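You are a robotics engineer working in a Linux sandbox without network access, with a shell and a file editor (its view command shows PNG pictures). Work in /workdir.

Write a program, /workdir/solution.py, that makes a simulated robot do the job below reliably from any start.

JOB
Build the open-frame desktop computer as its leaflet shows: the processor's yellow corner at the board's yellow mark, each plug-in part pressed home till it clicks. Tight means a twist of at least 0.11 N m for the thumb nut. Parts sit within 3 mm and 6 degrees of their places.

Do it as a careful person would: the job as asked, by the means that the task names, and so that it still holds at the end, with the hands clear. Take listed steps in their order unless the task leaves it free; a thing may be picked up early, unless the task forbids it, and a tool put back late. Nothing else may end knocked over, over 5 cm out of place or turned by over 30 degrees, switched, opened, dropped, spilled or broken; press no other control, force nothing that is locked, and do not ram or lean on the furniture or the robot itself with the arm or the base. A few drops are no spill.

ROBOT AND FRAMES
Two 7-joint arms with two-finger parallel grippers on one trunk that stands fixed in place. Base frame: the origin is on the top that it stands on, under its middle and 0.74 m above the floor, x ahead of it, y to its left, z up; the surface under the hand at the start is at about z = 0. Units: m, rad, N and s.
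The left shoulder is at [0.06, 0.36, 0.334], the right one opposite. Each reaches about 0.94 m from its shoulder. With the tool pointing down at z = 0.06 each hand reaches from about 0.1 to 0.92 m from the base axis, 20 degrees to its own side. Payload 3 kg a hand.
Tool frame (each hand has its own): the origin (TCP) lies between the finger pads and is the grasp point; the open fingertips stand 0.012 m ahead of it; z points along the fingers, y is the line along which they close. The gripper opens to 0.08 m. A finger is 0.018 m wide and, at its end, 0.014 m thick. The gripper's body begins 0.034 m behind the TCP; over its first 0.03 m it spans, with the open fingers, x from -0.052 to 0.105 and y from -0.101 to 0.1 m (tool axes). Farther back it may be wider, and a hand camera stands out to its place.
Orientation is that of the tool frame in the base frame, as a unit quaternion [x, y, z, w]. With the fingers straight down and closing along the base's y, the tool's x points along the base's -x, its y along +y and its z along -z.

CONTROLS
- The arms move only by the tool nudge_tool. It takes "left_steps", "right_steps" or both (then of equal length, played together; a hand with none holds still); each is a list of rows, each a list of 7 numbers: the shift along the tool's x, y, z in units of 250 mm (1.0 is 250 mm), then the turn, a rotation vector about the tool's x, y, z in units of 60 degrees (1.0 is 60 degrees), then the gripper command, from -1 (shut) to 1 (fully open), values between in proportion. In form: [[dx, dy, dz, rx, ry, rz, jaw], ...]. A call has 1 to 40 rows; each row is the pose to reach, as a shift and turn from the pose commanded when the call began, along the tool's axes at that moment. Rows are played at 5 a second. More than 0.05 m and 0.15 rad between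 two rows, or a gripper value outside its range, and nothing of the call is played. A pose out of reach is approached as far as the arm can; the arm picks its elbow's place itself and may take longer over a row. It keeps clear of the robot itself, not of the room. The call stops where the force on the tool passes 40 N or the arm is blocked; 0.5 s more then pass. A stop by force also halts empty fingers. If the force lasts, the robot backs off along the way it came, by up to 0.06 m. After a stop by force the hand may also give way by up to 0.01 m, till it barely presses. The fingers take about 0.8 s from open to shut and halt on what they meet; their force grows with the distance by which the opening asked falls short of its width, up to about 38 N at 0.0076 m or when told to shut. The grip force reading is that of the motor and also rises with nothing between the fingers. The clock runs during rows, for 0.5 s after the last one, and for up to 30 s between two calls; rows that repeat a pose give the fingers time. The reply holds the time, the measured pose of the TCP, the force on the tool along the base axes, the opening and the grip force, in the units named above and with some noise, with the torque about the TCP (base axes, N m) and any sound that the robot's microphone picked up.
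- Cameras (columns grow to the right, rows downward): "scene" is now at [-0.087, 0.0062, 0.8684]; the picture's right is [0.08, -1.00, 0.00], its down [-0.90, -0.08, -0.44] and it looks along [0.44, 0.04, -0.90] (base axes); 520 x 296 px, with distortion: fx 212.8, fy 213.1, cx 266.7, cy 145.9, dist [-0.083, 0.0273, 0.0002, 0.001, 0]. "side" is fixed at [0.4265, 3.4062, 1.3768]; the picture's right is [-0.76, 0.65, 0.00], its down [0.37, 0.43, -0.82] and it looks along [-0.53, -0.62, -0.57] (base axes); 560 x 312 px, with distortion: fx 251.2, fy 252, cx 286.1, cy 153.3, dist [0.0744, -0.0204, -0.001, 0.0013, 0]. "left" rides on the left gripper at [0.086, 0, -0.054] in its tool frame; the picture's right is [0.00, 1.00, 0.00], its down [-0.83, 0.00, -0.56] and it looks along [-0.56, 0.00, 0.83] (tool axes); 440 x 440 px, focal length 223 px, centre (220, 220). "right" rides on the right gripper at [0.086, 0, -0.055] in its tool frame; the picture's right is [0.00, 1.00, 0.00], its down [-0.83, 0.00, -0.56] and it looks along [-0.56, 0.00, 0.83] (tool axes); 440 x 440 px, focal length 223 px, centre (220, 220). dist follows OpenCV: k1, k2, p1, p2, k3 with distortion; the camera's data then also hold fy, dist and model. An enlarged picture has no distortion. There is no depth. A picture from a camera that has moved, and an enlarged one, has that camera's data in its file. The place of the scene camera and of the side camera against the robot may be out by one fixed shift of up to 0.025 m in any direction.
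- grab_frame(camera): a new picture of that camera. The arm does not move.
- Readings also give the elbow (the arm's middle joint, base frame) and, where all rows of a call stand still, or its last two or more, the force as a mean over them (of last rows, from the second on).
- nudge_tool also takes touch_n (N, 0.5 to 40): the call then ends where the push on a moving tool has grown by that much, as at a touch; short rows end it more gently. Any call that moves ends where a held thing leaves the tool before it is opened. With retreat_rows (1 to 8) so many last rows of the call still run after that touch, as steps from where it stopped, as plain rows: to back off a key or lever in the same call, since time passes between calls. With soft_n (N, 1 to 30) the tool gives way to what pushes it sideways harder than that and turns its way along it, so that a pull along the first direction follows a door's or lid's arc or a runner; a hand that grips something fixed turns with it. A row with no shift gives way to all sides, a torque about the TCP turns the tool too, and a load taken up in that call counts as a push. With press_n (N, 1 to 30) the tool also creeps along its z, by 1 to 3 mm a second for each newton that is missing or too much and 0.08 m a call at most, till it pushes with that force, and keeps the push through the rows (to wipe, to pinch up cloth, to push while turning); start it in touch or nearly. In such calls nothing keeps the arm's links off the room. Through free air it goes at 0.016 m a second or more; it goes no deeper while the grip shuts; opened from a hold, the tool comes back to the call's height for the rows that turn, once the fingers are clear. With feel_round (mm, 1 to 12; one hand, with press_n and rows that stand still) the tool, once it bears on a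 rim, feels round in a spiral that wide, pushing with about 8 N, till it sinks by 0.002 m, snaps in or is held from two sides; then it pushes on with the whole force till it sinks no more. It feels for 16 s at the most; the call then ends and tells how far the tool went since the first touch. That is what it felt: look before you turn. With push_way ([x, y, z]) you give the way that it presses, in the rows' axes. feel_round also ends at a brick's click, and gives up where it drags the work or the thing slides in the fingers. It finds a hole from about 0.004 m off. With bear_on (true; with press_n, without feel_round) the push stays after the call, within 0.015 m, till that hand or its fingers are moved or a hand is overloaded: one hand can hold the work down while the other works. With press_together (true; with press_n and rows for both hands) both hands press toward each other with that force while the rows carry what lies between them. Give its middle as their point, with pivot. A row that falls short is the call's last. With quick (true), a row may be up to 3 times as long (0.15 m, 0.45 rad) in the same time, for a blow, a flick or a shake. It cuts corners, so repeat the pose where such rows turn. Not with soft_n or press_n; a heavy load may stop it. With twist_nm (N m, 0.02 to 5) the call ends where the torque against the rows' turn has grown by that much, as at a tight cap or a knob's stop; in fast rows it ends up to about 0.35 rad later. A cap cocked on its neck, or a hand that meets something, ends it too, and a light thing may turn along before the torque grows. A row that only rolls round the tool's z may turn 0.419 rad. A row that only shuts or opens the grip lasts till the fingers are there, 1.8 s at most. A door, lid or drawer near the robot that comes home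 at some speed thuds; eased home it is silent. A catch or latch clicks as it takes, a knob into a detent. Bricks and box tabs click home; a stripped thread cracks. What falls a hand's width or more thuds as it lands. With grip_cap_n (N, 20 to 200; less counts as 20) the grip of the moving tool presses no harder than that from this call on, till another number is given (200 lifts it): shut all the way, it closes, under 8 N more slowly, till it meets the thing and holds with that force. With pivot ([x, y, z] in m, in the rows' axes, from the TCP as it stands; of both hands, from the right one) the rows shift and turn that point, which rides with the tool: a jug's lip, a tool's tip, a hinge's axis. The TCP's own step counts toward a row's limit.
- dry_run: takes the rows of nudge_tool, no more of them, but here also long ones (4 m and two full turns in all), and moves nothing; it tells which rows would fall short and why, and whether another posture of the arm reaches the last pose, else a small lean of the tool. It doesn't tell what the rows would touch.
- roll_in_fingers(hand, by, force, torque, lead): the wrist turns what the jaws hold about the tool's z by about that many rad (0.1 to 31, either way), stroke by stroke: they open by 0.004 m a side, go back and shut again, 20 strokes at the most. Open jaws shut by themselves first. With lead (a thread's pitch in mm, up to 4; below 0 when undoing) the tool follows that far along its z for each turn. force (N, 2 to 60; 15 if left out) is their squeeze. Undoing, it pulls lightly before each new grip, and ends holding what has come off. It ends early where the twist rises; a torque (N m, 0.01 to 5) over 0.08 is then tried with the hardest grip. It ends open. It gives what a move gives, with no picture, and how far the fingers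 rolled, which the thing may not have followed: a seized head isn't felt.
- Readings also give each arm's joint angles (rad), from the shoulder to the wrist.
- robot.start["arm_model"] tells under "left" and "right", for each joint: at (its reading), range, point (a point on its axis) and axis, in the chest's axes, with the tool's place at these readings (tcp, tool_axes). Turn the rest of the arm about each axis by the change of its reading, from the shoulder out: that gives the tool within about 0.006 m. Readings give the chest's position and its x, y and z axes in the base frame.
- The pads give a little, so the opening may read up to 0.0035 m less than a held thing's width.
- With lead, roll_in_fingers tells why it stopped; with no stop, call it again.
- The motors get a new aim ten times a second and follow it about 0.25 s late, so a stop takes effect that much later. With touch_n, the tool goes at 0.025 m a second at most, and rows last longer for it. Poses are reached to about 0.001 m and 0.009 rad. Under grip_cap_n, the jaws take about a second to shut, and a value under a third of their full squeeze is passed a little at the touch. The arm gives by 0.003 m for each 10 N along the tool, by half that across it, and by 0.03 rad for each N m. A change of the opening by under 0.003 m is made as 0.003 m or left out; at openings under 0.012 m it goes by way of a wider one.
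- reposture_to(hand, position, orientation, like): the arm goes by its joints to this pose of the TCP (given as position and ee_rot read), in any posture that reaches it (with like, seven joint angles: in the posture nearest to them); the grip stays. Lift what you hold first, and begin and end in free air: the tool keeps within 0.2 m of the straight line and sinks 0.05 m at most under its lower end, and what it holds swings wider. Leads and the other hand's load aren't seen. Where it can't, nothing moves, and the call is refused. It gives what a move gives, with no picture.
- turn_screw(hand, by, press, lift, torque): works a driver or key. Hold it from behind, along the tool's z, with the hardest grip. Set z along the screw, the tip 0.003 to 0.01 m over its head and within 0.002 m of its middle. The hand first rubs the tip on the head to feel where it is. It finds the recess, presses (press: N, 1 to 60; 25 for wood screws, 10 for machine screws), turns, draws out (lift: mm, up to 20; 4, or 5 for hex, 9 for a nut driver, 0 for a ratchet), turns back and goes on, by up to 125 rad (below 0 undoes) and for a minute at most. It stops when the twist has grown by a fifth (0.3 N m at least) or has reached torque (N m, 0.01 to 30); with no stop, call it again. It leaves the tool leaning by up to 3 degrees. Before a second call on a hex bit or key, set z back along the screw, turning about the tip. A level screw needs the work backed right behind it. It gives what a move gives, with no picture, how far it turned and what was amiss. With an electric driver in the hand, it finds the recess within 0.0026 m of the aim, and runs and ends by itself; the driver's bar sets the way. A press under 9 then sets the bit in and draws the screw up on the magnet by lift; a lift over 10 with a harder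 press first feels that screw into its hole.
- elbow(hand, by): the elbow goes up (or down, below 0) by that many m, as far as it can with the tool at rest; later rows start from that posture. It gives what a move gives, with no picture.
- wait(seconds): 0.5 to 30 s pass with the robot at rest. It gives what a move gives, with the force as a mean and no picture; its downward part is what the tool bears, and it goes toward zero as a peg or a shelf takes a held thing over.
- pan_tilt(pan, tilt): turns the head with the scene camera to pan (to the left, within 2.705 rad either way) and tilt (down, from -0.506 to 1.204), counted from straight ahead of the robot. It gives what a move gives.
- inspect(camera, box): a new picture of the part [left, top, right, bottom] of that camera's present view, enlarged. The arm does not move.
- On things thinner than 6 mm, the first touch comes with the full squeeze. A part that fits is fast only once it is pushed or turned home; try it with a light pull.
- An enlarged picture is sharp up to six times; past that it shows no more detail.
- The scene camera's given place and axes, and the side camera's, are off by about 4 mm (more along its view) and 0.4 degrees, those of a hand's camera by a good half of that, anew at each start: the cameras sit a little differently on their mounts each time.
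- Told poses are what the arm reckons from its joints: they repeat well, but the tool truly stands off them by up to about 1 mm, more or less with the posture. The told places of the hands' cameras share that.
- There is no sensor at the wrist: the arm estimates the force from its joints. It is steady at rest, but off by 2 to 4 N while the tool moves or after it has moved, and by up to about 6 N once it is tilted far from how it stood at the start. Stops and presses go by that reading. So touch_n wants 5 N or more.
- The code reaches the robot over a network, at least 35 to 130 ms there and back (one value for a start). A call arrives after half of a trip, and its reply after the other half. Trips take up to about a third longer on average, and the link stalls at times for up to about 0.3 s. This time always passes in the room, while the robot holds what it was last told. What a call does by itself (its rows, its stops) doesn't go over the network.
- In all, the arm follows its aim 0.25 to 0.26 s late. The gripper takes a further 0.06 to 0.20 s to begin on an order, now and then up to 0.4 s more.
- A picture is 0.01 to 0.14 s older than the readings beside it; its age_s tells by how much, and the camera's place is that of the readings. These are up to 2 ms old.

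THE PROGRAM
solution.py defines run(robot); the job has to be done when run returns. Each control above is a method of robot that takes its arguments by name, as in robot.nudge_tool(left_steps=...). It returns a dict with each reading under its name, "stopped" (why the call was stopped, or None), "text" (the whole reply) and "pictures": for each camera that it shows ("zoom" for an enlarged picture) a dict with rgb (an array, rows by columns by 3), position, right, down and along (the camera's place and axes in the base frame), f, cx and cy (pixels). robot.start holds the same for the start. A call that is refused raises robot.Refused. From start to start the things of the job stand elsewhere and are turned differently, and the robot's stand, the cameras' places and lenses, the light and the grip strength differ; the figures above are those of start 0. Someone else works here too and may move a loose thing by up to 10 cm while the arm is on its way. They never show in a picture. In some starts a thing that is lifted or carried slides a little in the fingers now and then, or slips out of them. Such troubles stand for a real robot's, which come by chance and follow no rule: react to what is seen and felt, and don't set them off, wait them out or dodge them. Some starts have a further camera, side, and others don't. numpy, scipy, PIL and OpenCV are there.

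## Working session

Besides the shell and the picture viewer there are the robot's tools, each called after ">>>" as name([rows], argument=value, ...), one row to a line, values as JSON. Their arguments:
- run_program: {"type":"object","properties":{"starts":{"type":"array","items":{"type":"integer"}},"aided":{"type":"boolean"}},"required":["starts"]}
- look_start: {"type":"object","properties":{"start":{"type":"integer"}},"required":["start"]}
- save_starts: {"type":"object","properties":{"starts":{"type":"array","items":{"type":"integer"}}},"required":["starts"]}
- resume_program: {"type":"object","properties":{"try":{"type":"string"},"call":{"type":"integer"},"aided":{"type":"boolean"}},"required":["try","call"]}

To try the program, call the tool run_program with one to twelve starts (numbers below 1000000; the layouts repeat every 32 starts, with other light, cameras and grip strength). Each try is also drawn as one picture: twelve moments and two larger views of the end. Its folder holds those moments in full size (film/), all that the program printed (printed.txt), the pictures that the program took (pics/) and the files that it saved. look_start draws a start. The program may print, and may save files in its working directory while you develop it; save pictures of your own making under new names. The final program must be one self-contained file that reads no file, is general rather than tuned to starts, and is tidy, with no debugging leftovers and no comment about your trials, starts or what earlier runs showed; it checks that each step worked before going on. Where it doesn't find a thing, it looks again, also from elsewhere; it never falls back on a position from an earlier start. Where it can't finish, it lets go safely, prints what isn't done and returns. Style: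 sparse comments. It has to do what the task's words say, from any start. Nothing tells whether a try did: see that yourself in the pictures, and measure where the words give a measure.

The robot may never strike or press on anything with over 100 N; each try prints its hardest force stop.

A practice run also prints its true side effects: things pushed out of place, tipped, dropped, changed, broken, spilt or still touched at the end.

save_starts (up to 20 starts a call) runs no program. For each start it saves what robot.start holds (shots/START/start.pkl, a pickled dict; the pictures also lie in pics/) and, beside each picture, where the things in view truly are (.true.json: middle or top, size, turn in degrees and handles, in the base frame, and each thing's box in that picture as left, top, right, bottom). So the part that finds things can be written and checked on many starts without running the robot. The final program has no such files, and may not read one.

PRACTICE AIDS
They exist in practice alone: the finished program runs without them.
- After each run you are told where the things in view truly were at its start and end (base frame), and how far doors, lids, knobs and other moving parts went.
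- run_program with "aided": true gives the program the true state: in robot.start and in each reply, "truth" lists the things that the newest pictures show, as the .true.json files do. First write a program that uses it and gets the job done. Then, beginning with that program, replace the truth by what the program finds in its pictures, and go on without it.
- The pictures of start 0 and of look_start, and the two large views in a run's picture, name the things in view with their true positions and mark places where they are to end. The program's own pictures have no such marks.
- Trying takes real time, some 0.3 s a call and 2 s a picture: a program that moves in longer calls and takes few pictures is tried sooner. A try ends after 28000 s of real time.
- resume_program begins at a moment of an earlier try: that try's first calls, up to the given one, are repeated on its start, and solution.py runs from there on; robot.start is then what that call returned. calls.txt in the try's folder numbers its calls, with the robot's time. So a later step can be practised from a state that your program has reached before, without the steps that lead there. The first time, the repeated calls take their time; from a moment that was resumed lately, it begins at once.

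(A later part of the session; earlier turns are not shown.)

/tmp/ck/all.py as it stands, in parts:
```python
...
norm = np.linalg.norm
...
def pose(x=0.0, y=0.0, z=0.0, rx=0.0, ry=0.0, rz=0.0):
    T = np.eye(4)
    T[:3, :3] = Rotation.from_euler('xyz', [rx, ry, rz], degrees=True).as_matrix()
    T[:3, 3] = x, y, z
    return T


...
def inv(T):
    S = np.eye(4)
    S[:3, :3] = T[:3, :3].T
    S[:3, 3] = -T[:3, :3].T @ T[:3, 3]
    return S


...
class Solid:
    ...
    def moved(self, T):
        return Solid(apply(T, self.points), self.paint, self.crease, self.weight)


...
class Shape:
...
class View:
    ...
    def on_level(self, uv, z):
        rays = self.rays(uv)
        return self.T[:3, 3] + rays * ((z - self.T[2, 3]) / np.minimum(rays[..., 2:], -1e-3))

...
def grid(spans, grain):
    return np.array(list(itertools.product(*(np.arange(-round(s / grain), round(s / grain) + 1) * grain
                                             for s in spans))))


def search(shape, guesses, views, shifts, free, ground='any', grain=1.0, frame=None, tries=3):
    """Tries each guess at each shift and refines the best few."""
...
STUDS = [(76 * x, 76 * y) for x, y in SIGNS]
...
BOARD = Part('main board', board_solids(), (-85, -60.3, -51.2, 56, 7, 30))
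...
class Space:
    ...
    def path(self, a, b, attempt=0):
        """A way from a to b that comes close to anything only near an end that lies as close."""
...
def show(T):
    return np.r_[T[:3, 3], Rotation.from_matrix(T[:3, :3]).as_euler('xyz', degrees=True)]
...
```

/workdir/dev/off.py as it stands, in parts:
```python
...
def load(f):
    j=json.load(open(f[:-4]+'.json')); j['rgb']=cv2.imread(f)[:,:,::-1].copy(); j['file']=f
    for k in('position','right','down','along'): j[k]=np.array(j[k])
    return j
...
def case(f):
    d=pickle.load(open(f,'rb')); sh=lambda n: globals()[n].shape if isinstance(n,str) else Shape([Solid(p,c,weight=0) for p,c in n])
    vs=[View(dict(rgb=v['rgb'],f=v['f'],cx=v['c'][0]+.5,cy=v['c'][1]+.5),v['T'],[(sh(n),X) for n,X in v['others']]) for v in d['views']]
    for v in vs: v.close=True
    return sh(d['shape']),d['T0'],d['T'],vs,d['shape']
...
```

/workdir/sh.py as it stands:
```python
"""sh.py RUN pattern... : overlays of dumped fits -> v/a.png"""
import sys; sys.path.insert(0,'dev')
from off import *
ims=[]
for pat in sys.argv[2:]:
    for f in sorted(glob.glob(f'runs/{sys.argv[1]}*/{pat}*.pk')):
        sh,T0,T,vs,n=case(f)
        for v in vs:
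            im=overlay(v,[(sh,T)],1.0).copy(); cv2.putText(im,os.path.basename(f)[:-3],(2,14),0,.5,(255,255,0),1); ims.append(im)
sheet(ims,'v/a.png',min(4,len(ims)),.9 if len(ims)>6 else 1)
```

```bash
cd /workdir; cat dev/p2_parts.py; cat dev/p4_hand.py | sed -n 1,288p | grep -n "def frame_on" -A32
```

```text
# ---------------------------------------------------------------- the parts
# Each has its origin under its middle, with x to the right, y to the rear and z up as the leaflet draws it.

SIGNS = list(itertools.product((-1, 1), (-1, 1)))
UPRIGHT, UPSIDE_DOWN = [pose()], [pose(rx=180)]
ON_X, ON_Y = [pose(ry=90), pose(ry=-90)], [pose(rx=90), pose(rx=-90)]
ANY_WAY = UPRIGHT + UPSIDE_DOWN + ON_X + ON_Y
FLIPS, QUARTERS = [pose(rx=180), pose(ry=180), pose(rz=180)], [pose(rz=90), pose(rz=180), pose(rz=270)]
STUDS = [(76 * x, 76 * y) for x, y in SIGNS]
BOARD_ON_STAND = 23.0


class Part:
    """`body`: the box to grip; `turns`: its symmetry about z (0 if round); `rests`: how it is laid out;
    `rivals`: turns about the body's middle that leave it looking nearly the same."""

    def __init__(self, name, solids, body=None, turns=1, rests=UPRIGHT, rivals=(), step=1.5):
        self.name, self.shape, self.turns = name, Shape(solids, step), turns
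        self.body = None if body is None else np.reshape(body, (3, 2)).astype(float)
        self.rests = list(rests)
        self.rivals = [pose(*self.body.mean(1)) @ turn @ pose(*-self.body.mean(1)) for turn in rivals]
        self.radius = self.shape.radius

    def balls(self, T):
        """Balls that cover the part at pose T."""
        counts = np.ceil(self.shape.half / 14).astype(int)
        cell = self.shape.half / counts
        middles = list(itertools.product(*((2 * np.arange(n) + 1 - n) * c for n, c in zip(counts, cell))))
        return np.c_[apply(T, self.shape.middle + middles), np.full(len(middles), norm(cell))]


def overturned(part):
    return pose(*part.shape.middle, rx=180) @ pose(*-part.shape.middle)


def block(x, y, a, b, z0, z1, paint, **more):
    return box(x - a, x + a, y - b, y + b, z0, z1, paint, **more)


def socket(x, y, a, b, top, wall, paint, foot=0.0):
    return [block(x, y, a, b, foot, top, paint), block(x, y, a - wall, b - wall, top, top + 0.02, 'mouth')]


def ring(r, height, paint):
    return [lathe(0, 0, [(r - 0.5, 0), (r, 0.5), (r, height - 0.5), (r - 0.5, height)], paint, 32, crease=50),
            disc(0, 0, 2.8, height + 0.03, 'mouth', 20, weight=0.4), disc(0, 0, 2.8, -0.01, 'mouth', 20, weight=0.4)]


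def corner_mark(x, y, z):
    return prism([(x, y), (x + 12, y), (x, y + 12)], z, z + 0.05, 'yellow')


def board_solids():
    solids = [block(0, 0, 85, 85, -3, 0, 'pcb'), box(-85, -60.3, -51.2, 56, -0.5, 30, 'steel', bevel=0.6),
              block(-14, -47, 43, 10.7, 0, 3, 'black'), block(-10, 12, 23.75, 23.75, 0, 3, 'black'),
              block(-10, 12, 17.1, 17.1, 0, 3.05, 'gold'), corner_mark(-41.35, -19.33, 0)]
    solids += [disc(x, y, 5.5, 0.03, 'gold') for x, y in STUDS]
    for row in [(-36, 73, 13.4, 3.7, 7, 1.6, 'black'), (4, 73, 9.15, 5.4, 12, 1.8, 'steel'),
                (35, 4, 3.5, 66, 7.4, 1.55, 'black'), (56, 4, 3.5, 66, 7.4, 1.55, 'black'),
                (77, 4, 6.5, 27, 12, 1.85, 'cream'), (76, -46, 5.35, 7.9, 9, 1.6, 'black'),
                (-11, -71, 45, 3.9, 11.5, 2.1, 'cream')]:
        solids += socket(*row)
    for a, b in SIGNS:
        solids += [block(-10 + 22.85 * a, 12 + 18.05 * b, 1.45, 6.25, 3, 5.9, 'steel'),
                   block(-10 + 18.05 * a, 12 + 22.85 * b, 6.25, 1.45, 3, 5.9, 'steel'),
                   block(-14 + 38.2 * a, -47 + 12.15 * b, 6.1, 0.85, 0, 7.3, 'black')]
    for a in (-1, 1):
        solids += [block(-14 + 43.05 * a, -47, 1.25, 13, 0, 7.3, 'black'),
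                   lathe(-10, 12 + 36.5 * a, [(1.8, 0), (1.8, 17), (0.8, 19)], 'gold', 12)]
    for y in range(-12, 44, 11):
        solids += [block(-52.4, y, 3.25, 3.25, 0, 6, 'frame'), lathe(-45, y, [(2.5, 0), (2.5, 5.7)], 'steel', 12)]
    return solids


def holder_solids():
    solids = [prism(rounded(-115, 115, -117.5, 117.5, 6), 0, 8, 'rack')]
    for x, y, a, b, top in [(-88, 35, 6.5, 68.5, 15), (-50, 35, 6.5, 68.5, 15), (-5, 60, 8.8, 29.3, 18),
                            (85, 73, 15.4, 6, 14), (85, 25, 11.4, 7.5, 18), (0, -97.3, 59.5, 3.4, 19.5)]:
        solids.append(block(x, y, a, b, 8, top, 'rack'))
    return solids + socket(35, -12, 8, 10.4, 15.5, 5.2, 'rack', 8) + socket(-20, -85, 47.5, 6.7, 17, 5.4, 'rack', 8)


LEAFLET = Part('leaflet', [block(0, 148.5, 210, 148.5, -2, 0, 'white').moved(pose(rx=63))], step=6)
MAT = Part('mat', [box(-620, 630, -900, 0, -2, 0, 'table')], step=6)
FOOTING = Part('robot', [
    lathe(0, 0, [(54, 0), (54, 20), (44, 70)], 'frame'), box(-80, 68, -30, 30, 60, 135, 'black')] + [
    solid.moved(pose(60, y)) for y in (-360, 360) for solid in (
        prism([(14, -96), (14, 96), (-140, -74), (-140, 74)], 0, 16, 'white'),
        Solid([(*p, z) for x, r, z in ((0, 74, 0), (0, 74, 30), (0, 57, 140), (-90, 66, 0), (-90, 60, 95))
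               for p in circle(x, 0, r)], 'white'),
        lathe(0, 0, [(58, 140), (58, 333)], 'white'))], step=5)
FRAME = Part('frame', [prism(rounded(-107.1, 107.1, -107.1, 107.1, 11.6), 1.6, 11.9, 'frame'),
                       box(-100.4, 100.4, -105.3, -97.4, 12, 12.2, 'stripe')]
             + [lathe(x, y, [(2.1, 12), (2.1, 36.7), (1.05, 38.2)], 'white', 16) for x, y in STUDS], step=2)
STUD = Part('stud', [lathe(0, 0, [(2.1, 0), (2.1, 7.7), (1.05, 9.2)], 'white')], step=0.5)
HOLDER = Part('card holder', holder_solids(), step=2.5)
PAD = Part('processor block', [block(0, 0, 16, 26, 0, 14, 'white', bevel=0.6)], (-16, 16, -26, 26, 0, 14), rivals=FLIPS)
REST = Part('board rest', [block(0, 0, 60, 60, 0, 20, 'white', weight=0.01)])
BOARD = Part('main board', board_solids(), (-85, -60.3, -51.2, 56, 7, 30))
SPACER = Part('spacer', ring(6, 14, 'gold'), (-6, 6, -6, 6, 0, 14), 0, step=0.7)
NUT = Part('thumb nut', ring(7.95, 10, 'red'), (-8, 8, -8, 8, 0, 10), 0, step=0.7)
DRIVE = Part('drive', [block(0, 0, 40, 9.9, 0, 2.1, 'black'), block(0, 0, 40, 9.8, 2.1, 9, 'teal')]
             + [block(0, 4.5 * k, 40, 0.78, 9, 12.8, 'teal') for k in range(-2, 3)],
             (-40, 40, -10, 10, 0, 12.8), 2)
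PROCESSOR = Part('processor', [block(0, 0, 20, 20, 0, 1.4, 'pcb'), block(0, 0, 19.9, 19.9, -0.02, 0, 'green', weight=0),
                               block(0, 0, 16.5, 16.5, 1.4, 4.5, 'steel', bevel=0.35), corner_mark(-15, -15, 4.5)],
                 (-16.5, 16.5, -16.5, 16.5, 1.4, 4.5), rivals=QUARTERS, step=1)
STICK = Part('boot stick', [block(0, 0, 6, 2.3, 0, 10, 'steel'), block(0, 0, 9, 4, 9.5, 41.8, 'yellow', bevel=1.2)],
             (-9, 9, -4, 4, 11, 42), 2, rivals=FLIPS[:1], step=1)
WIRELESS = Part('wireless card', [block(0, 0, 10.5, 0.8, 0, 4, 'gold'), block(0, 0, 10.5, 0.8, 4, 32, 'green'),
                                  box(-9.4, 9.4, -3.1, -0.8, 9, 28, 'steel')],
                (-10.4, 10.4, -3.2, 0.8, 8, 32), rivals=FLIPS, step=1)
SINK = Part('heat sink', [block(3.06 * k, 0, 0.55, 28, 11, 34, 'fins', weight=1.0 if abs(k) == 9 else 0.25)
                          for k in range(-9, 10)]
            + [block(0, 0, 28, 28, 7.9, 11, 'fins'), block(0, 0, 27.9, 27.9, 7.85, 7.9, 'steel', weight=0),
               block(0, 0, 17.7, 17.7, 0, 4.4, 'orange'), block(0, 0, 8, 42.5, 4.4, 7.4, 'steel')]
            + [disc(0, y, 2.75, z, 'mouth', 16) for y in (-36.5, 36.5) for z in (4.39, 7.43)]
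            + [lathe(23.5 * a, 23.5 * b, [(1.4, 34), (1.4, 39), (1, 40)], 'steel', 12) for a, b in SIGNS],
            (-28, 28, -28, 28, 8, 34), 2)
FAN = Part('fan', [block(0, 0, 28, 28, 0, 14, 'orange'), disc(0, 0, 25.8, 14.03, 'black', 48),
                   disc(0, 0, 25.8, -0.01, 'black', 48), block(0, 0, 26, 1.5, -0.1, 0, 'orange'),
                   block(0, 0, 1.5, 26, -0.1, 0, 'orange')]
           + [disc(23.5 * a, 23.5 * b, 2.1, z, 'mouth', 12) for a, b in SIGNS for z in (14.03, -0.01)],
           (-28, 28, -28, 28, 0, 14), 4)
MEMORY = Part('memory module', [block(0, 0, 0.7, 63, 0, 4, 'gold'), block(0, 0, 0.7, 63, 4, 7, 'pcb'),
                                block(0, 0, 3, 66.5, 6.3, 33.8, 'red'), box(-3.25, 3.25, 29.8, 62.3, 27, 34, 'white')],
              (-3, 3, -66, 66, 7, 33.7), rivals=FLIPS)
POWER = Part('power module', [block(0, 0, 3.4, 24, 0, 11, 'black'),
                              block(0, 0, 4.5, 25, 10.5, 40, 'purple', bevel=0.6)],
             (-4.5, 4.5, -25, 25, 11, 40), 2, rivals=FLIPS[:1])
BUTTON = Part('power button', [block(0, 0, 2.45, 5, 0, 8, 'black'), block(0, 0, 7.9, 7.9, 7.9, 24, 'white', bevel=0.8),
                               lathe(0, 0, [(5.4, 24), (5.4, 25.5)], 'green')],
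              (-8, 8, -8, 8, 8, 24), 2, ON_X[:1] + ON_Y[:1], ANY_WAY[1:] + [T @ pose(rz=90) for T in ANY_WAY], 0.8)
CARD = Part('graphics card', [box(-58, 92, -0.8, 1.8, 9, 66, 'black'), block(0, 0, 42, 0.8, 4.2, 9, 'black'),
                              box(-42, -31.1, -0.8, 0.8, 0, 4.2, 'gold'), box(-28.9, 42, -0.8, 0.8, 0, 4.2, 'gold'),
                              box(-54, 90, -17, -0.8, 11, 65.5, 'blue', bevel=0.8),
                              box(-59.3, -58, -17, 1.8, 9, 70, 'steel')],
            (-54, 90, -17, 1.8, 9, 66), 1, ON_Y[:1])

DRAB = CARD, SINK, BUTTON, PAD  # their colours tell little
IN_HOLDER = [(MEMORY, pose(-88, 35, 9)), (MEMORY, pose(-50, 35, 9)), (POWER, pose(-5, 60, 9)),
             (STICK, pose(85, 25, 9)), (WIRELESS, pose(85, 73, 9))]
STOCKED = Part('card holder', HOLDER.shape.solids + [s.moved(T) for part, T in IN_HOLDER for s in part.shape.solids],
               step=2.5)


278:    def frame_on(self, points, margin):
279-        """A picture that just takes in these points."""
280-        P = apply(inv(self.T @ MOUNT), points)
281-        uv = P[:, :2] / np.maximum(P[:, 2:], 20)
282-        low, high = np.maximum(uv.min(0), -0.98), np.minimum(uv.max(0), 0.98)
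283-        half = (high - low).max() / 2 + margin / np.median(P[:, 2])
284-        view = self.look(np.clip(0.98 / half, 1, 6), apply(self.T @ MOUNT, 100 * np.r_[(low + high) / 2, 1]))
285-        view.close = True
286-        return view
287-
288-
```

```bash
cd /workdir; cat > comp.py <<'E'
import sys,time; sys.path.insert(0,'dev')
from off import *
import re
SEATS={'NUT':[(x,y,0) for x,y in STUDS],'DRIVE':[(-14,-47,3)],'PROCESSOR':[(-10,12,3)],'STICK':[(4,73,2.5)],'WIRELESS':[(-36,73,1.5)],'SINK':[(-10,12,7.3)],'FAN':[(-10,12,41.8)],'MEMORY':[(35,4,2),(56,4,2)],'BUTTON':[(76,-46,1.5)],'POWER':[(77,4,2)]}
def load2(f):
    d=pickle.load(open(f,'rb'))
    sh,T0,T,vs,n=case(f)
    if n!='BOARD': return None
    names=[o[0] for o in d['views'][0]['others']]
    fitted=[]
    for nm,X in d['views'][0]['others']:
        if isinstance(nm,str) and nm in SEATS:
            L=inv(T0)@X
            if min(norm(L[:3,3]-s) for s in SEATS[nm])<1.0: fitted.append((nm,L))
    return sh,T0,T,vs,fitted
def whole(fitted,step=1.5):
    return Shape(BOARD.shape.solids+[s.moved(L) for nm,L in fitted for s in globals()[nm].shape.solids],step)
def strip(vs,T0,fitted):
    for v in vs:
        v.others=[(s,X) for s,X in v.others if not any(s is globals()[nm].shape and norm((T0@L-X)[:3,3])<0.01 for nm,L in fitted)]
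if __name__=='__main__':
  for run in sys.argv[1:]:
    fs=sorted(glob.glob(f'runs/{run}/*_base.pk'),key=lambda f:int(os.path.basename(f).split('_')[0]))
    for f in fs:
        c=load2(f)
        if not c or len(c[4])<5: continue
        sh,T0,T,vs,fitted=c
        place=vs[-1].on_level(vs[-1].c[None],T0[2,3])[0]
        t=time.time(); a=search(sh,[T0],vs,grid((6,6,0),1.5),(3,3,1,0,0,1),'table',1.5,pose(*place)); t1=time.time()
        W=whole(fitted); t2=time.time(); strip(vs,T0,fitted)
        b=search(W,[T0],vs,grid((6,6,0),1.5),(3,3,1,0,0,1),'table',1.5,pose(*place)); t3=time.time()
        print(run,os.path.basename(f)[:-8],len(fitted),len(vs),'plain %.2f'%a.score,show(a.T)[[0,1,2,5]].round(1),'whole %.2f'%b.score,show(b.T)[[0,1,2,5]].round(1),'t %.1f %.1f %.1f'%(t1-t,t2-t1,t3-t2),flush=True)
E
python3 comp.py 049_start104 > /tmp/c1.txt & python3 comp.py 045_start77 > /tmp/c2.txt; wait; cat /tmp/c1.txt /tmp/c2.txt
```

```text
Traceback (most recent call last):
  File "/workdir/comp.py", line 32, in <module>
    print(run,os.path.basename(f)[:-8],len(fitted),len(vs),'plain %.2f'%a.score,show(a.T)[[0,1,2,5]].round(1),'whole %.2f'%b.score,show(b.T)[[0,1,2,5]].round(1),'t %.1f %.1f %.1f'%(t1-t,t2-t1,t3-t2),flush=True)
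                                                                                ~~~~~~~~~^^^^^^^^^^^
TypeError: list indices must be integers or slices, not list
Traceback (most recent call last):
  File "/workdir/comp.py", line 32, in <module>
    print(run,os.path.basename(f)[:-8],len(fitted),len(vs),'plain %.2f'%a.score,show(a.T)[[0,1,2,5]].round(1),'whole %.2f'%b.score,show(b.T)[[0,1,2,5]].round(1),'t %.1f %.1f %.1f'%(t1-t,t2-t1,t3-t2),flush=True)
                                                                                ~~~~~~~~~^^^^^^^^^^^
TypeError: list indices must be integers or slices, not list
```

```bash
cd /workdir; sed -i 's/show(a.T)\[\[0,1,2,5\]\].round(1)/sw(a.T)/; s/show(b.T)\[\[0,1,2,5\]\].round(1)/sw(b.T)/' comp.py; sed -i 's/^def load2/def sw(T): return "%6.1f %6.1f %5.1f %6.1f"%(*T[:3,3],yaw_of(T))\ndef load2/' comp.py
python3 comp.py 049_start104 > /tmp/c1.txt & python3 comp.py 045_start77 > /tmp/c2.txt; wait; cat /tmp/c1.txt /tmp/c2.txt
```

```text
049_start104 1092 5 1 plain 0.42  296.0  -54.2  29.6  175.2 whole 0.46  296.0  -54.2  29.5  175.2 t 1.2 0.2 0.9
049_start104 1128 5 1 plain 0.49  295.3  -54.1  30.0  174.9 whole 0.46  295.4  -54.2  30.2  174.9 t 1.4 0.2 1.3
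049_start104 1134 5 2 plain 0.48  295.3  -54.1  29.9  174.9 whole 0.46  295.3  -54.2  30.0  174.9 t 2.1 0.2 2.2
049_start104 1147 6 1 plain 0.43  295.5  -53.9  30.1  174.7 whole 0.46  295.5  -54.1  30.1  174.9 t 0.8 0.2 0.4
049_start104 1177 6 1 plain 0.44  294.0  -55.1  30.6  175.0 whole 0.44  294.2  -55.0  30.7  174.9 t 1.2 0.2 1.2
049_start104 1183 6 2 plain 0.40  294.0  -55.0  29.6  174.8 whole 0.40  294.1  -54.9  29.6  174.9 t 2.3 0.2 2.1
049_start104 1231 7 1 plain 0.45  294.8  -55.6  28.9  175.1 whole 0.47  294.8  -55.6  28.9  175.2 t 1.1 0.3 0.8
049_start104 1237 7 2 plain 0.39  295.0  -55.2  28.9  174.9 whole 0.42  295.0  -55.2  28.9  174.9 t 1.7 0.2 1.6
049_start104 1265 8 1 plain 0.33  295.3  -55.3  29.3  175.0 whole 0.39  295.3  -55.4  29.6  175.0 t 1.1 0.2 1.1
049_start104 1271 8 2 plain 0.33  295.1  -55.3  29.3  174.9 whole 0.36  295.2  -55.3  29.3  175.0 t 1.7 0.2 1.5
049_start104 1302 9 1 plain 0.44  293.7  -55.5  29.4  174.8 whole 0.45  294.5  -55.9  29.3  175.1 t 0.5 0.3 0.7
049_start104 1308 9 2 plain 0.44  293.6  -55.3  29.1  174.8 whole 0.41  295.1  -55.6  29.3  174.8 t 1.1 0.3 1.0
049_start104 1345 10 1 plain 0.47  294.6  -54.4  29.1  174.8 whole 0.50  295.0  -54.4  29.6  174.7 t 0.8 0.3 0.4
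049_start104 1351 10 2 plain 0.49  294.7  -54.4  29.5  174.7 whole 0.51  294.9  -54.5  29.5  174.7 t 1.2 0.3 0.9
049_start104 1393 11 1 plain 0.41  294.3  -54.7  30.2  174.3 whole 0.42  294.3  -54.3  30.4  174.9 t 0.4 0.3 0.5
049_start104 1399 11 2 plain 0.38  297.4  -54.8  29.5  174.4 whole 0.44  294.7  -54.5  29.6  175.3 t 0.8 0.3 0.9
049_start104 1419 12 1 plain 0.37  295.0  -60.7  29.9  174.8 whole 0.41  294.8  -54.3  29.7  174.5 t 0.4 0.3 0.4
045_start77 1038 5 1 plain 0.34  317.2   -5.6  28.8  -92.0 whole 0.45  317.2   -5.8  29.4  -91.9 t 1.0 0.3 1.3
045_start77 1059 5 1 plain 0.51  316.8   -6.6  28.9  -92.0 whole 0.51  316.8   -6.6  28.9  -92.0 t 1.1 0.2 0.9
045_start77 1065 5 2 plain 0.48  316.6   -6.0  30.1  -92.0 whole 0.47  316.6   -5.9  30.5  -92.0 t 2.1 0.2 2.2
045_start77 1103 6 1 plain 0.45  318.3   -6.9  28.6  -91.6 whole 0.49  318.2   -6.7  28.4  -91.6 t 1.1 0.3 1.1
045_start77 1109 6 2 plain 0.36  318.2   -7.0  28.2  -91.4 whole 0.39  318.1   -6.7  28.4  -91.7 t 1.8 0.3 1.8
045_start77 1138 7 1 plain 0.50  317.7   -7.3  28.2  -91.6 whole 0.47  317.8   -7.2  28.2  -91.6 t 1.1 0.3 1.2
045_start77 1144 7 2 plain 0.43  317.6   -7.2  28.4  -91.6 whole 0.42  317.6   -7.2  28.4  -91.7 t 2.0 0.3 2.0
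045_start77 1180 8 1 plain 0.46  317.5   -7.6  28.8  -91.7 whole 0.43  317.8   -7.2  27.8  -91.5 t 1.1 0.4 0.9
045_start77 1186 8 2 plain 0.40  317.4   -7.5  28.7  -91.7 whole 0.41  317.3   -7.1  28.7  -91.6 t 1.6 0.3 1.6
045_start77 1232 9 1 plain 0.40  317.0   -6.5  29.3  -92.2 whole 0.45  317.1   -5.9  29.7  -92.1 t 0.8 0.3 0.6
045_start77 1238 9 2 plain 0.43  317.0   -6.4  29.4  -92.2 whole 0.45  317.1   -6.0  29.3  -92.1 t 1.1 0.3 1.0
045_start77 1296 10 1 plain 0.43  315.8   -7.8  30.4  -91.6 whole 0.49  316.9   -7.7  29.7  -91.4 t 0.4 0.3 0.6
045_start77 1302 10 2 plain 0.43  316.4   -7.7  28.9  -91.4 whole 0.46  316.7   -7.4  28.7  -91.4 t 1.1 0.3 1.1
045_start77 1325 11 1 plain 0.43  318.8   -8.0  26.9  -91.5 whole 0.45  316.5   -7.6  28.9  -91.4 t 0.5 0.3 0.4
045_start77 1457 11 1 plain 0.49  317.3   -5.8  28.2  -91.7 whole 0.48  317.2   -5.9  26.2  -91.7 t 0.4 0.3 0.3
045_start77 1463 11 2 plain 0.44  317.0   -4.4  26.5  -91.6 whole 0.44  317.1   -6.3  29.0  -91.7 t 0.9 0.3 0.7
045_start77 1498 12 1 plain 0.56  318.1   -6.7  28.5  -91.8 whole 0.48  318.0   -6.7  28.6  -91.7 t 0.4 0.3 0.4
045_start77 1504 12 2 plain 0.52  318.0   -6.7  28.7  -91.7 whole 0.45  317.8   -6.6  28.4  -91.8 t 0.9 0.3 0.8
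045_start77 1600 13 1 plain 0.40  317.9   -6.8  28.4  -92.1 whole 0.44  317.9   -6.1  28.3  -91.8 t 0.4 0.3 0.4
045_start77 1606 13 2 plain 0.31  315.5   -9.1  31.7  -91.8 whole 0.46  317.6   -6.5  28.6  -91.8 t 0.8 0.3 0.8
045_start77 1619 13 1 plain 0.35  320.5   -9.8  33.6  -91.9 whole 0.41  317.5   -6.6  30.4  -91.8 t 0.4 0.3 0.4
045_start77 1625 13 2 plain 0.30  318.7   -6.5  33.1  -92.2 whole 0.31  316.1   -8.6  33.0  -92.0 t 0.8 0.3 0.8
```

```bash
cd /workdir; grep -H 'find base' runs/04[0-9]_start*/log.txt | cut -c6-100; grep -A90 '== checkpoint 15 ' runs/049_start111/log.txt | grep -v '^#' | cut -c1-170
```

```text
041_start15/log.txt:find base 0.64 374.5,110.1,0.1,0.0,-0.1,179.4
041_start15/log.txt:find base 0.11 427.5,103.9,0.1,0.0,-0.1,151.2
041_start15/log.txt:find base 0.7 309.3,35.8,0.1,0.0,-0.1,174.2
041_start15/log.txt:find base 0.78 309.4,34.6,-1.0,0.0,-0.1,174.3
042_start37/log.txt:find base 0.82 362.3,25.3,-0.1,-0.1,-0.0,-94.1
044_start42/log.txt:find base 0.46 375.0,91.6,29.8,0.0,-0.1,-63.8
045_start73/log.txt:find base 0.83 334.5,-66.3,0.7,0.1,0.0,-88.1
046_start66/log.txt:find base 0.77 271.7,-52.0,-0.6,0.0,0.0,85.8
046_start78/log.txt:find base 0.76 354.4,30.2,-1.6,0.1,-0.0,-88.8
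049_start108/log.txt:find base 0.85 227.4,-11.3,0.5,-0.0,-0.0,-89.5
049_start108/log.txt:find base 0.39 222.5,-11.0,29.6,-0.0,-0.0,-87.7
049_start108/log.txt:find base 0.43 225.1,-9.8,29.7,-0.0,-0.0,-88.7
049_start108/log.txt:find base 0.42 224.4,-9.7,29.7,-0.0,-0.0,-88.7
049_start108/log.txt:find base 0.36 231.2,-9.6,29.7,-0.0,-0.0,-88.6
049_start111/log.txt:find base 0.76 310.7,33.8,-0.8,0.1,-0.1,174.3
049_start111/log.txt:find base 0.77 310.8,33.5,-0.7,0.1,-0.1,174.2
049_start111/log.txt:find base 0.77 311.0,33.8,-0.7,0.1,-0.1,174.3
049_start111/log.txt:find base 0.77 310.9,33.5,-0.8,0.1,-0.1,174.2
== checkpoint 15 call 454 t 600.8 real 473
plan thumb nut 6.59 right grip 0.0,0.0,14.0,180.0,0.0,180.0 depth 8 open 32.0 457.3,83.6,14.0,-180.0,0.0,-140.0 None
locate thumb nut 0.55 0.21 455.2,85.7,-1.8,-0.0,-0.0,40.0 moved -2.1,2.1,-1.9,-0.0,-0.0,0.0
locate thumb nut 0.67 0.35 454.8,85.4,0.7,-0.0,-0.2,40.0 moved -0.5,-0.3,2.5,0.1,-0.1,-0.0
room 2.67
width 15.0 for 16.0 N 29.8 -0.0,-0.4,0.2
regard thumb nut 0.74 -0.0,-0.1,0.1,-0.0 0.74 -0.1,-0.1,0.2,-0.0 
base 0.62 0.7,0.7,-0.2 309.8,36.4,28.1,174.3
regard thumb nut 0.75 -0.0,-0.0,0.1,-0.0 0.75 -0.1,-0.0,0.1,-0.0 
base 0.52 -0.0,-0.0,0.7 309.8,36.4,28.7,174.3
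stud 0.83 0.4,-0.5
regard thumb nut 0.74 -0.0,0.0,0.0,-0.0 0.74 -0.1,0.0,0.1,-0.0 
rise 0.0 depth 7.5
lowered 0 0 -0.3,0.0,4.6 -1.5
arc [((-4, 0), np.int64(-24), np.int64(40)), ((-4, 0), np.int64(-24), np.int64(40)), ((-3, 12), np.int64(-22), np.int64(40))] (np.int64(-56), np.int64(56)) 393.4,104.0,45
  nut seen 0.75 -0.1,0.0,-0.3
  nut seen 0.72 0.0,-0.0,-0.9
strokes 160.0 0.62
  nut seen 0.72 0.3,-0.1,-1.2
strokes 320.0 0.88
  nut seen 0.7 0.1,-0.0,-1.6
strokes 480.0 1.25
  nut seen 0.69 0.5,-0.2,-2.0
strokes 640.0 1.65
  nut seen 0.75 0.4,-0.2,-2.2
strokes 800.0 1.9
  nut seen 0.75 0.5,-0.2,-2.7
strokes 960.0 2.34
  nut seen 0.75 0.4,-0.2,-3.2
strokes 1120.0 2.83
  nut seen 0.75 0.5,-0.2,-3.6
strokes 1280.0 3.26
  nut seen 0.74 0.0,-0.0,-4.0
  nut seen 0.72 0.2,-0.1,-4.2
tighten ..........XX.X 0.14
  nut seen 0.67 0.2,-0.1,-3.9
nut end 3.6 3.98 N 29.8 t 1024.2
== checkpoint 14 call 659 t 1027.0 real 757
plan thumb nut 5.7 right grip 0.0,0.0,14.0,180.0,0.0,180.0 depth 8 open 32.0 455.5,160.1,14.0,-180.0,0.0,-150.0 None
locate thumb nut 0.54 0.26 453.7,161.8,-0.7,-0.0,-0.0,30.0 moved -1.7,1.7,-0.7,-0.0,-0.0,-0.0
locate thumb nut 0.64 0.37 453.3,161.7,0.4,0.0,-0.1,30.0 moved -0.4,-0.1,1.1,0.1,-0.1,-0.0
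room 3.17
width 15.2 for 16.0 N 30.7 -0.3,-0.1,-0.3
regard thumb nut 0.74 -0.2,-0.1,-0.1,-0.0 0.74 -0.1,-0.0,-0.2,-0.0 
base 0.55 -0.9,0.4,0.6 310.8,36.6,29.3,174.0
regard thumb nut 0.74 -0.0,-0.0,0.0,-0.0 0.74 -0.1,-0.0,0.1,-0.0 
base 0.51 -0.1,0.1,-0.4 310.6,36.6,28.9,174.0
stud 0.86 -0.3,-0.8
regard thumb nut 0.74 0.0,0.0,0.0,-0.0 0.74 -0.0,0.0,0.0,-0.0 
rise 0.0 depth 7.5
lowered 0 0 0.1,-0.1,3.8 1.0
arc [((2, 0), np.int64(-54), np.int64(52)), ((2, 0), np.int64(-54), np.int64(52)), ((-2, 0), np.int64(-28), np.int64(34))] (np.int64(-56), np.int64(56)) 378.0,-47.8,45.4,
  nut seen 0.77 0.2,0.1,-0.3
  nut seen 0.77 0.0,0.0,-1.1
strokes 208.0 0.73
  nut seen 0.77 0.2,0.1,-1.5
strokes 416.0 1.12
  nut seen 0.77 0.2,0.1,-1.8
strokes 624.0 1.44
  nut seen 0.77 0.1,0.1,-2.1
strokes 832.0 1.77
  nut seen 0.75 0.4,0.2,-2.5
strokes 1040.0 2.21
  nut seen 0.74 0.2,0.1,-2.9
strokes 1248.0 2.57
  nut seen 0.72 -0.0,-0.0,-3.3
strokes 1456.0 2.91
  nut seen 0.72 0.1,0.1,-3.5
strokes 1664.0 3.2
```

```bash
cd /workdir; sed -n '/== checkpoint 16 /,/== checkpoint 15 /p' runs/049_start111/log.txt | cut -c1-190; echo; sed -n '/== checkpoint 16 /,/== checkpoint 15 /p' runs/049_start108/log.txt | cut -c1-190
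```

```text
== checkpoint 16 call 222 t 276.9 real 218
plan main board 2.45 right grip -72.7,2.4,20.0,180.0,0.0,90.0 depth 22 open 40.7 337.5,345.9,43.0,180.0,-0.0,2.2 None
locate main board 0.56 0.22 336.2,274.6,23.3,0.3,-0.0,-88.0 moved -1.8,1.4,0.3,-0.0,-0.3,-0.2
locate main board 0.56 0.26 336.3,274.7,23.5,0.3,-0.2,-87.8 moved 0.1,0.2,0.2,-0.2,0.0,0.1
room 6.0
width 25.1 for 24.7 N 30.0 -0.1,0.1,0.5
regard main board 0.55 0.2,-0.0,0.3,-0.3 0.55 0.1,-0.0,0.5,-0.3 
base 0.38 -0.1,0.0,-0.0 309.6,36.0,-0.8,173.6 wide 0.44 2.1,7.9,-0.0
find base 0.76 310.7,33.8,-0.8,0.1,-0.1,174.3
base 0.4 -0.1,0.0,-0.0 310.7,33.8,-0.8,175.6
regard main board 0.53 0.1,-0.2,0.0,-0.1 0.51 0.1,-0.2,-0.0,-0.1 
base 0.34 -1.0,-0.0,0.0 309.7,33.8,-0.7,175.5
regard main board 0.53 -0.1,0.0,0.1,0.0 0.52 -0.1,0.0,0.1,0.0 
rise 0.0 depth 22.0
#263 nudge_tool {'touch_n': 7} z 60.2 F 1.4,1.2,-2.2 Mz 0.05 w 24.8 stopped in row 5 (right hand): TOUCH (on line)
lowered 0 0 -0.4,-0.5,12.8 0.7
#266 nudge_tool {'touch_n': 7} z 60.2 F 1.2,-0.9,0.3 Mz 0.17 w 24.8 stopped in row 4 (right hand): TOUCH (on line)
lowered 1.3 0 -0.6,1.1,12.4 3.5
#269 nudge_tool {'touch_n': 7} z 60.3 F 1.0,-0.7,-2.5 Mz -0.02 w 24.8 stopped in row 4 (right hand): TOUCH (on line)
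lowered -1.3 0 -0.5,-1.0,12.5 -0.2
#272 nudge_tool {'touch_n': 7} z 60.6 F 2.3,1.3,-1.6 Mz -0.11 w 24.8 stopped in row 5 (right hand): TOUCH (on line)
lowered 0 1.2 0.2,0.0,12.8 1.1
#275 nudge_tool {'touch_n': 7} z 60.3 F 1.8,-0.1,-2.4 Mz 0.04 w 24.8 stopped in row 4 (right hand): TOUCH (on line)
lowered 0 -1.2 -1.5,-0.1,12.6 0.8
#278 nudge_tool {'touch_n': 7} z 60.7 F 1.5,1.0,-2.0 Mz 0.09 w 24.8 stopped in row 4 (right hand): TOUCH (on line)
lowered 2.6 0 -0.6,2.2,12.7 1.7
#281 nudge_tool {'touch_n': 7} z 60.7 F 0.6,-0.1,-3.0 Mz 0.07 w 24.8 stopped in row 4 (right hand): TOUCH (on line)
lowered -2.6 0 -1.0,-2.9,12.9 0.1
#284 nudge_tool {'touch_n': 7} z 60.3 F 1.0,0.2,-2.5 Mz 0.02 w 24.8 stopped in row 5 (right hand): TOUCH (on line)
lowered 0 2.4 1.4,-0.8,12.6 0.3
#287 nudge_tool {'touch_n': 7} z 60.1 F 2.0,0.8,-1.7 Mz -0.01 w 24.8 stopped in row 5 (right hand): TOUCH (on line)
lowered 0 -2.4 -2.5,-0.8,12.4 1.8
find base 0.77 310.8,33.5,-0.7,0.1,-0.1,174.2
base 0.44 -0.2,0.0,-0.0 310.6,33.5,-0.7,175.8
regard main board 0.52 0.0,0.0,-0.0,-0.2 0.53 0.0,0.0,-0.2,-0.4 
base 0.38 0.0,-0.2,0.0 310.7,33.3,-0.7,175.9
regard main board 0.53 0.0,0.0,0.0,0.1 0.53 0.0,0.0,-0.1,0.1 
side look 0.96 583.9,12.1,221.5,180.0,8.0,-4.5
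  base 0.46 -2.4,4.2,1.1
  part 0.45 3.5,-0.0,0.2,-1.7
rise 0.0 depth 22.0
#316 nudge_tool {'touch_n': 7} z 61.1 F 1.5,0.3,-2.9 Mz -0.04 w 24.8 stopped in row 4 (right hand): TOUCH (on line)
lowered 0 0 -0.4,-0.4,13.1 -0.4
#319 nudge_tool {'touch_n': 7} z 60.9 F 1.7,0.3,-1.9 Mz -0.03 w 24.8 stopped in row 3 (right hand): TOUCH (on line)
lowered 1.3 0 -0.4,1.6,13.1 1.6
#322 nudge_tool {'touch_n': 7} z 60.6 F 1.8,0.1,-1.3 Mz -0.08 w 24.8 stopped in row 5 (right hand): TOUCH (on line)
lowered -1.3 0 -0.7,-2.0,12.5 1.5
#325 nudge_tool {'touch_n': 7} z 60.6 F 1.7,-0.6,-1.1 Mz -0.05 w 24.8 stopped in row 4 (right hand): TOUCH (on line)
lowered 0 1.2 0.2,-0.3,12.6 2.7
#328 nudge_tool {'touch_n': 7} z 60.6 F 1.8,-0.2,-2.0 Mz -0.06 w 24.8 stopped in row 4 (right hand): TOUCH (on line)
lowered 0 -1.2 -1.7,-0.4,12.6 1.6
#331 nudge_tool {'touch_n': 7} z 60.2 F 1.6,0.4,-1.8 Mz 0.0 w 24.8 stopped in row 4 (right hand): TOUCH (on line)
lowered 2.6 0 -0.5,3.1,12.4 1.8
#334 nudge_tool {'touch_n': 7} z 60.4 F 0.5,1.0,-2.4 Mz -0.13 w 24.8 stopped in row 5 (right hand): TOUCH (on line)
lowered -2.6 0 -0.5,-2.8,12.5 0.5
#337 nudge_tool {'touch_n': 7} z 60.5 F 1.0,-0.3,-3.0 Mz 0.1 w 24.8 stopped in row 4 (right hand): TOUCH (on line)
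lowered 0 2.4 2.1,0.3,12.6 -0.6
#340 nudge_tool {'touch_n': 7} z 60.3 F 2.5,1.3,1.3 Mz -0.12 w 24.8 stopped in row 4 (right hand): TOUCH (on line)
lowered 0 -2.4 -3.0,-0.0,12.4 4.5
find base 0.77 311.0,33.8,-0.7,0.1,-0.1,174.3
base 0.4 1.2,-4.5,-0.0 312.3,29.3,-0.7,173.7
regard main board 0.34 0.1,-0.0,0.1,-0.6 0.34 0.1,-0.2,0.1,-0.7 
regard main board 0.34 0.1,-0.0,0.1,-0.6 0.53 -3.2,-0.1,-0.8,-0.3 SLID
base 0.28 0.1,0.8,-0.0 312.4,30.1,-0.8,173.4
regard main board 0.54 -0.1,0.1,-0.1,-0.2 0.54 -0.1,0.1,0.1,-0.2 
side look 0.99 584.7,-0.8,221.5,180.0,8.0,-6.3
  base 0.3 -3.3,0.4,-0.1
  part 0.43 -1.7,-0.0,-1.0,-0.1
base 0.38 -0.2,0.0,-0.0 312.1,29.3,-0.7,173.6
regard main board 0.33 0.5,-0.4,0.1,-0.4 0.47 0.9,0.2,2.3,0.8 SLID
regard main board 0.47 0.9,0.2,2.3,0.8 0.52 1.6,0.0,1.4,0.3 
base 0.3 0.1,-0.4,-0.0 312.1,29.0,-0.8,173.8
regard main board 0.46 0.4,-0.1,-0.2,0.1 0.49 0.3,-0.1,-0.4,-0.6 
regard main board 0.46 0.4,-0.1,-0.2,0.1 0.54 0.8,-0.2,-0.8,-0.5 
side look 0.97 584.4,-2.7,221.4,180.0,8.0,-6.6
  base 0.29 -2.7,0.6,0.2
  part 0.49 -1.5,-0.0,-1.0,-0.2
rise 0.0 depth 22.5
#391 nudge_tool {'touch_n': 7} z 60.5 F 1.6,0.6,-2.3 Mz 0.03 w 24.8 stopped in row 4 (right hand): TOUCH (on line)
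lowered 0 0 -0.7,-0.0,13.1 -0.7
#394 nudge_tool {'touch_n': 7} z 60.3 F 1.1,1.2,-3.1 Mz -0.04 w 24.8 stopped in row 4 (right hand): TOUCH (on line)
lowered 1.3 0 -0.6,1.6,12.9 -0.6
#397 nudge_tool {'touch_n': 7} z 60.4 F 2.0,0.3,-2.6 Mz 0.13 w 24.8 stopped in row 4 (right hand): TOUCH (on line)
lowered -1.3 0 -0.9,-1.4,12.9 0.0
#400 nudge_tool {'touch_n': 7} z 60.5 F 1.5,0.0,-2.7 Mz -0.07 w 24.8 stopped in row 4 (right hand): TOUCH (on line)
lowered 0 1.2 0.4,0.1,13.1 0.7
#403 nudge_tool {'touch_n': 7} z 60.2 F 1.7,0.3,-3.5 Mz -0.06 w 24.8 stopped in row 4 (right hand): TOUCH (on line)
lowered 0 -1.2 -2.1,0.1,12.8 -0.1
#406 nudge_tool {'touch_n': 7} z 59.4 F 0.6,0.3,-3.2 Mz 0.1 w 24.8 stopped in row 5 (right hand): TOUCH (on line)
lowered 2.6 0 -1.0,3.4,11.9 -0.9
#409 nudge_tool {'touch_n': 7} z 60.4 F 1.9,0.6,-0.7 Mz 0.07 w 24.8 stopped in row 5 (right hand): TOUCH (on line)
lowered -2.6 0 -0.7,-2.1,12.9 2.4
#412 nudge_tool {'touch_n': 7} z 60.5 F 1.0,-1.2,-2.1 Mz -0.03 w 24.8 stopped in row 4 (right hand): TOUCH (on line)
lowered 0 2.4 1.9,0.3,12.9 0.7
#415 nudge_tool {'touch_n': 7} z 60.5 F 1.7,-0.3,-3.1 Mz -0.04 w 24.8 stopped in row 4 (right hand): TOUCH (on line)
lowered 0 -2.4 -2.8,0.1,13.0 -0.1
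find base 0.77 310.9,33.5,-0.8,0.1,-0.1,174.2
base 0.38 -0.4,0.0,-0.0 310.5,33.6,-0.8,175.1
regard main board 0.38 0.2,0.1,0.1,0.0 0.38 0.2,0.3,1.0,0.3 
regard main board 0.38 0.2,0.1,0.1,0.0 0.51 2.0,-0.2,-0.1,-0.4 
base 0.33 -0.4,0.9,-0.0 310.1,34.5,-0.8,175.1
regard main board 0.47 1.2,-0.1,0.2,-0.2 0.49 0.9,-0.0,0.8,-0.2 
regard main board 0.47 1.2,-0.1,0.2,-0.2 0.52 1.7,-0.2,0.2,-0.2 
side look 0.89 582.9,8.6,221.4,180.0,8.0,-5.4
  base 0.5 1.7,3.6,1.3
  part 0.52 2.4,0.0,-0.7,-0.8
rise 0.0 depth 23.5
#447 nudge_tool {'touch_n': 7} z 60.4 F 0.7,-0.6,-2.3 Mz 0.1 w 24.8 stopped in row 3 (right hand): TOUCH (on line)
lowered 0 0 -0.4,0.4,13.5 0.3
#450 nudge_tool {'touch_n': 7} z 49.4 F -0.4,1.6,-2.0 Mz -0.16 w 24.8 stopped in row 10 (right hand): TOUCH (on line)
lowered 1.3 0 0.2,0.5,2.5 1.4
== checkpoint 15 call 454 t 600.8 real 473

== checkpoint 16 call 295 t 409.6 real 374
plan main board 2.06 right grip -72.7,2.4,20.0,180.0,0.0,90.0 depth 22 open 40.7 435.2,-493.8,23.6,180.0,-0.0,119.3 None
locate main board 0.54 0.25 499.8,-460.2,4.0,0.3,-0.4,29.3 moved 0.0,0.1,0.4,0.5,-0.2,-0.0
locate main board 0.54 0.29 499.7,-460.2,3.7,0.3,-0.4,29.3 moved -0.1,-0.1,-0.3,0.0,-0.0,0.0
room 6.0
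width 24.8 for 24.7 N 27.2 -0.1,-0.4,0.2
regard main board 0.54 0.1,-0.1,0.2,-0.5 0.54 0.1,-0.1,0.0,-0.3 
base 0.72 1.5,1.1,-0.0 228.2,-11.2,0.4,-89.4
regard main board 0.52 0.1,0.1,-0.1,0.2 0.52 0.1,0.1,-0.1,0.2 
base 0.47 -7.3,-1.1,0.1 220.8,-12.3,0.5,-90.0
regard main board 0.52 0.0,0.1,-0.1,-0.0 0.52 0.0,0.1,-0.1,-0.0 
rise 0.0 depth 22.0
#327 nudge_tool {'touch_n': 7} z 60.8 F -0.8,0.7,-0.8 Mz 0.07 w 24.8 stopped in row 5 (right hand): TOUCH (on line)
lowered 0 0 -0.2,-0.3,11.4 0.4
#330 nudge_tool {'touch_n': 7} z 60.8 F -1.1,0.4,-0.9 Mz 0.21 w 24.8 stopped in row 5 (right hand): TOUCH (on line)
lowered 1.3 0 0.1,1.5,11.4 0.8
#333 nudge_tool {'touch_n': 7} z 60.9 F -0.6,-0.1,-2.7 Mz 0.25 w 24.8 stopped in row 5 (right hand): TOUCH (on line)
lowered -1.3 0 -0.3,-1.0,11.5 -1.2
#336 nudge_tool {'touch_n': 7} z 60.9 F 0.7,-0.9,-2.0 Mz 0.2 w 24.8 stopped in row 5 (right hand): TOUCH (on line)
lowered 0 1.2 0.8,-0.0,11.5 0.8
#339 nudge_tool {'touch_n': 7} z 60.7 F 0.5,1.1,-2.9 Mz 0.22 w 24.8 stopped in row 5 (right hand): TOUCH (on line)
lowered 0 -1.2 -1.0,-0.2,11.3 -0.7
#342 nudge_tool {'touch_n': 7} z 60.7 F 1.1,1.5,-3.9 Mz 0.31 w 24.8 stopped in row 5 (right hand): TOUCH (on line)
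lowered 2.6 0 -0.0,2.2,11.4 0.0
#345 nudge_tool {'touch_n': 7} z 60.9 F 0.5,1.4,-3.4 Mz 0.32 w 24.8 stopped in row 4 (right hand): TOUCH (on line)
lowered -2.6 0 -0.2,-2.4,11.5 -0.8
#348 nudge_tool {'touch_n': 7} z 60.6 F 1.6,1.6,-1.4 Mz 0.23 w 24.8 stopped in row 5 (right hand): TOUCH (on line)
lowered 0 2.4 2.3,-0.2,11.2 0.2
#351 nudge_tool {'touch_n': 7} z 60.6 F 1.3,0.4,-2.3 Mz 0.31 w 24.8 stopped in row 5 (right hand): TOUCH (on line)
lowered 0 -2.4 -2.6,-0.1,11.4 -0.5
find base 0.85 227.4,-11.3,0.5,-0.0,-0.0,-89.5
base 0.6 0.0,-0.7,-0.0 227.4,-12.1,0.5,-89.4
regard main board 0.5 -0.1,-0.0,-0.1,0.2 0.5 -0.1,-0.0,-0.1,0.2 
regard main board 0.5 -0.1,-0.0,-0.1,0.2 0.5 -0.1,-0.0,-0.1,0.2 
base 0.7 -0.8,0.5,-0.0 226.6,-11.6,0.5,-89.5
regard main board 0.5 0.0,-0.0,-0.0,0.0 0.48 0.1,-0.0,0.0,0.0 
regard main board 0.5 0.0,-0.0,-0.0,0.0 0.48 0.2,-0.0,-0.1,0.1 
side look 1.66 341.4,237.2,222.7,180.0,8.0,65.2
  base 0.64 0.0,-0.5,0.3
  part 0.61 -0.1,0.0,-0.3,0.3
rise 0.0 depth 22.5
#379 nudge_tool {'touch_n': 7} z 48.9 F 0.8,1.0,-2.4 Mz 0.26 w 24.8 stopped in row 10 (right hand): TOUCH (on line)
lowered 0 0 0.1,0.1,0.1 -1.0
== checkpoint 15 call 383 t 524.9 real 459
```

```bash
cd /workdir; ls runs/049_start111 | grep -E '^(2[2-9]|3[01])[0-9]_' | tr '\n' ' '; python3 sh.py 049_start111 '24?_base' '25?_base' '31?_side' ; cp v/a.png v/b.png; python3 sh.py 049_start108 '3[12]?_base' '3[67]?_base' '37?_side'
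```

```text
227_loc.pk 231_loc.pk 238_held.pk 252_base.pk 254_held.pk 258_base.pk 260_held.pk 300_base.pk 302_held.pk 306_base.pk 308_held.pk 313_side.pk 313_sideb.pk 
```

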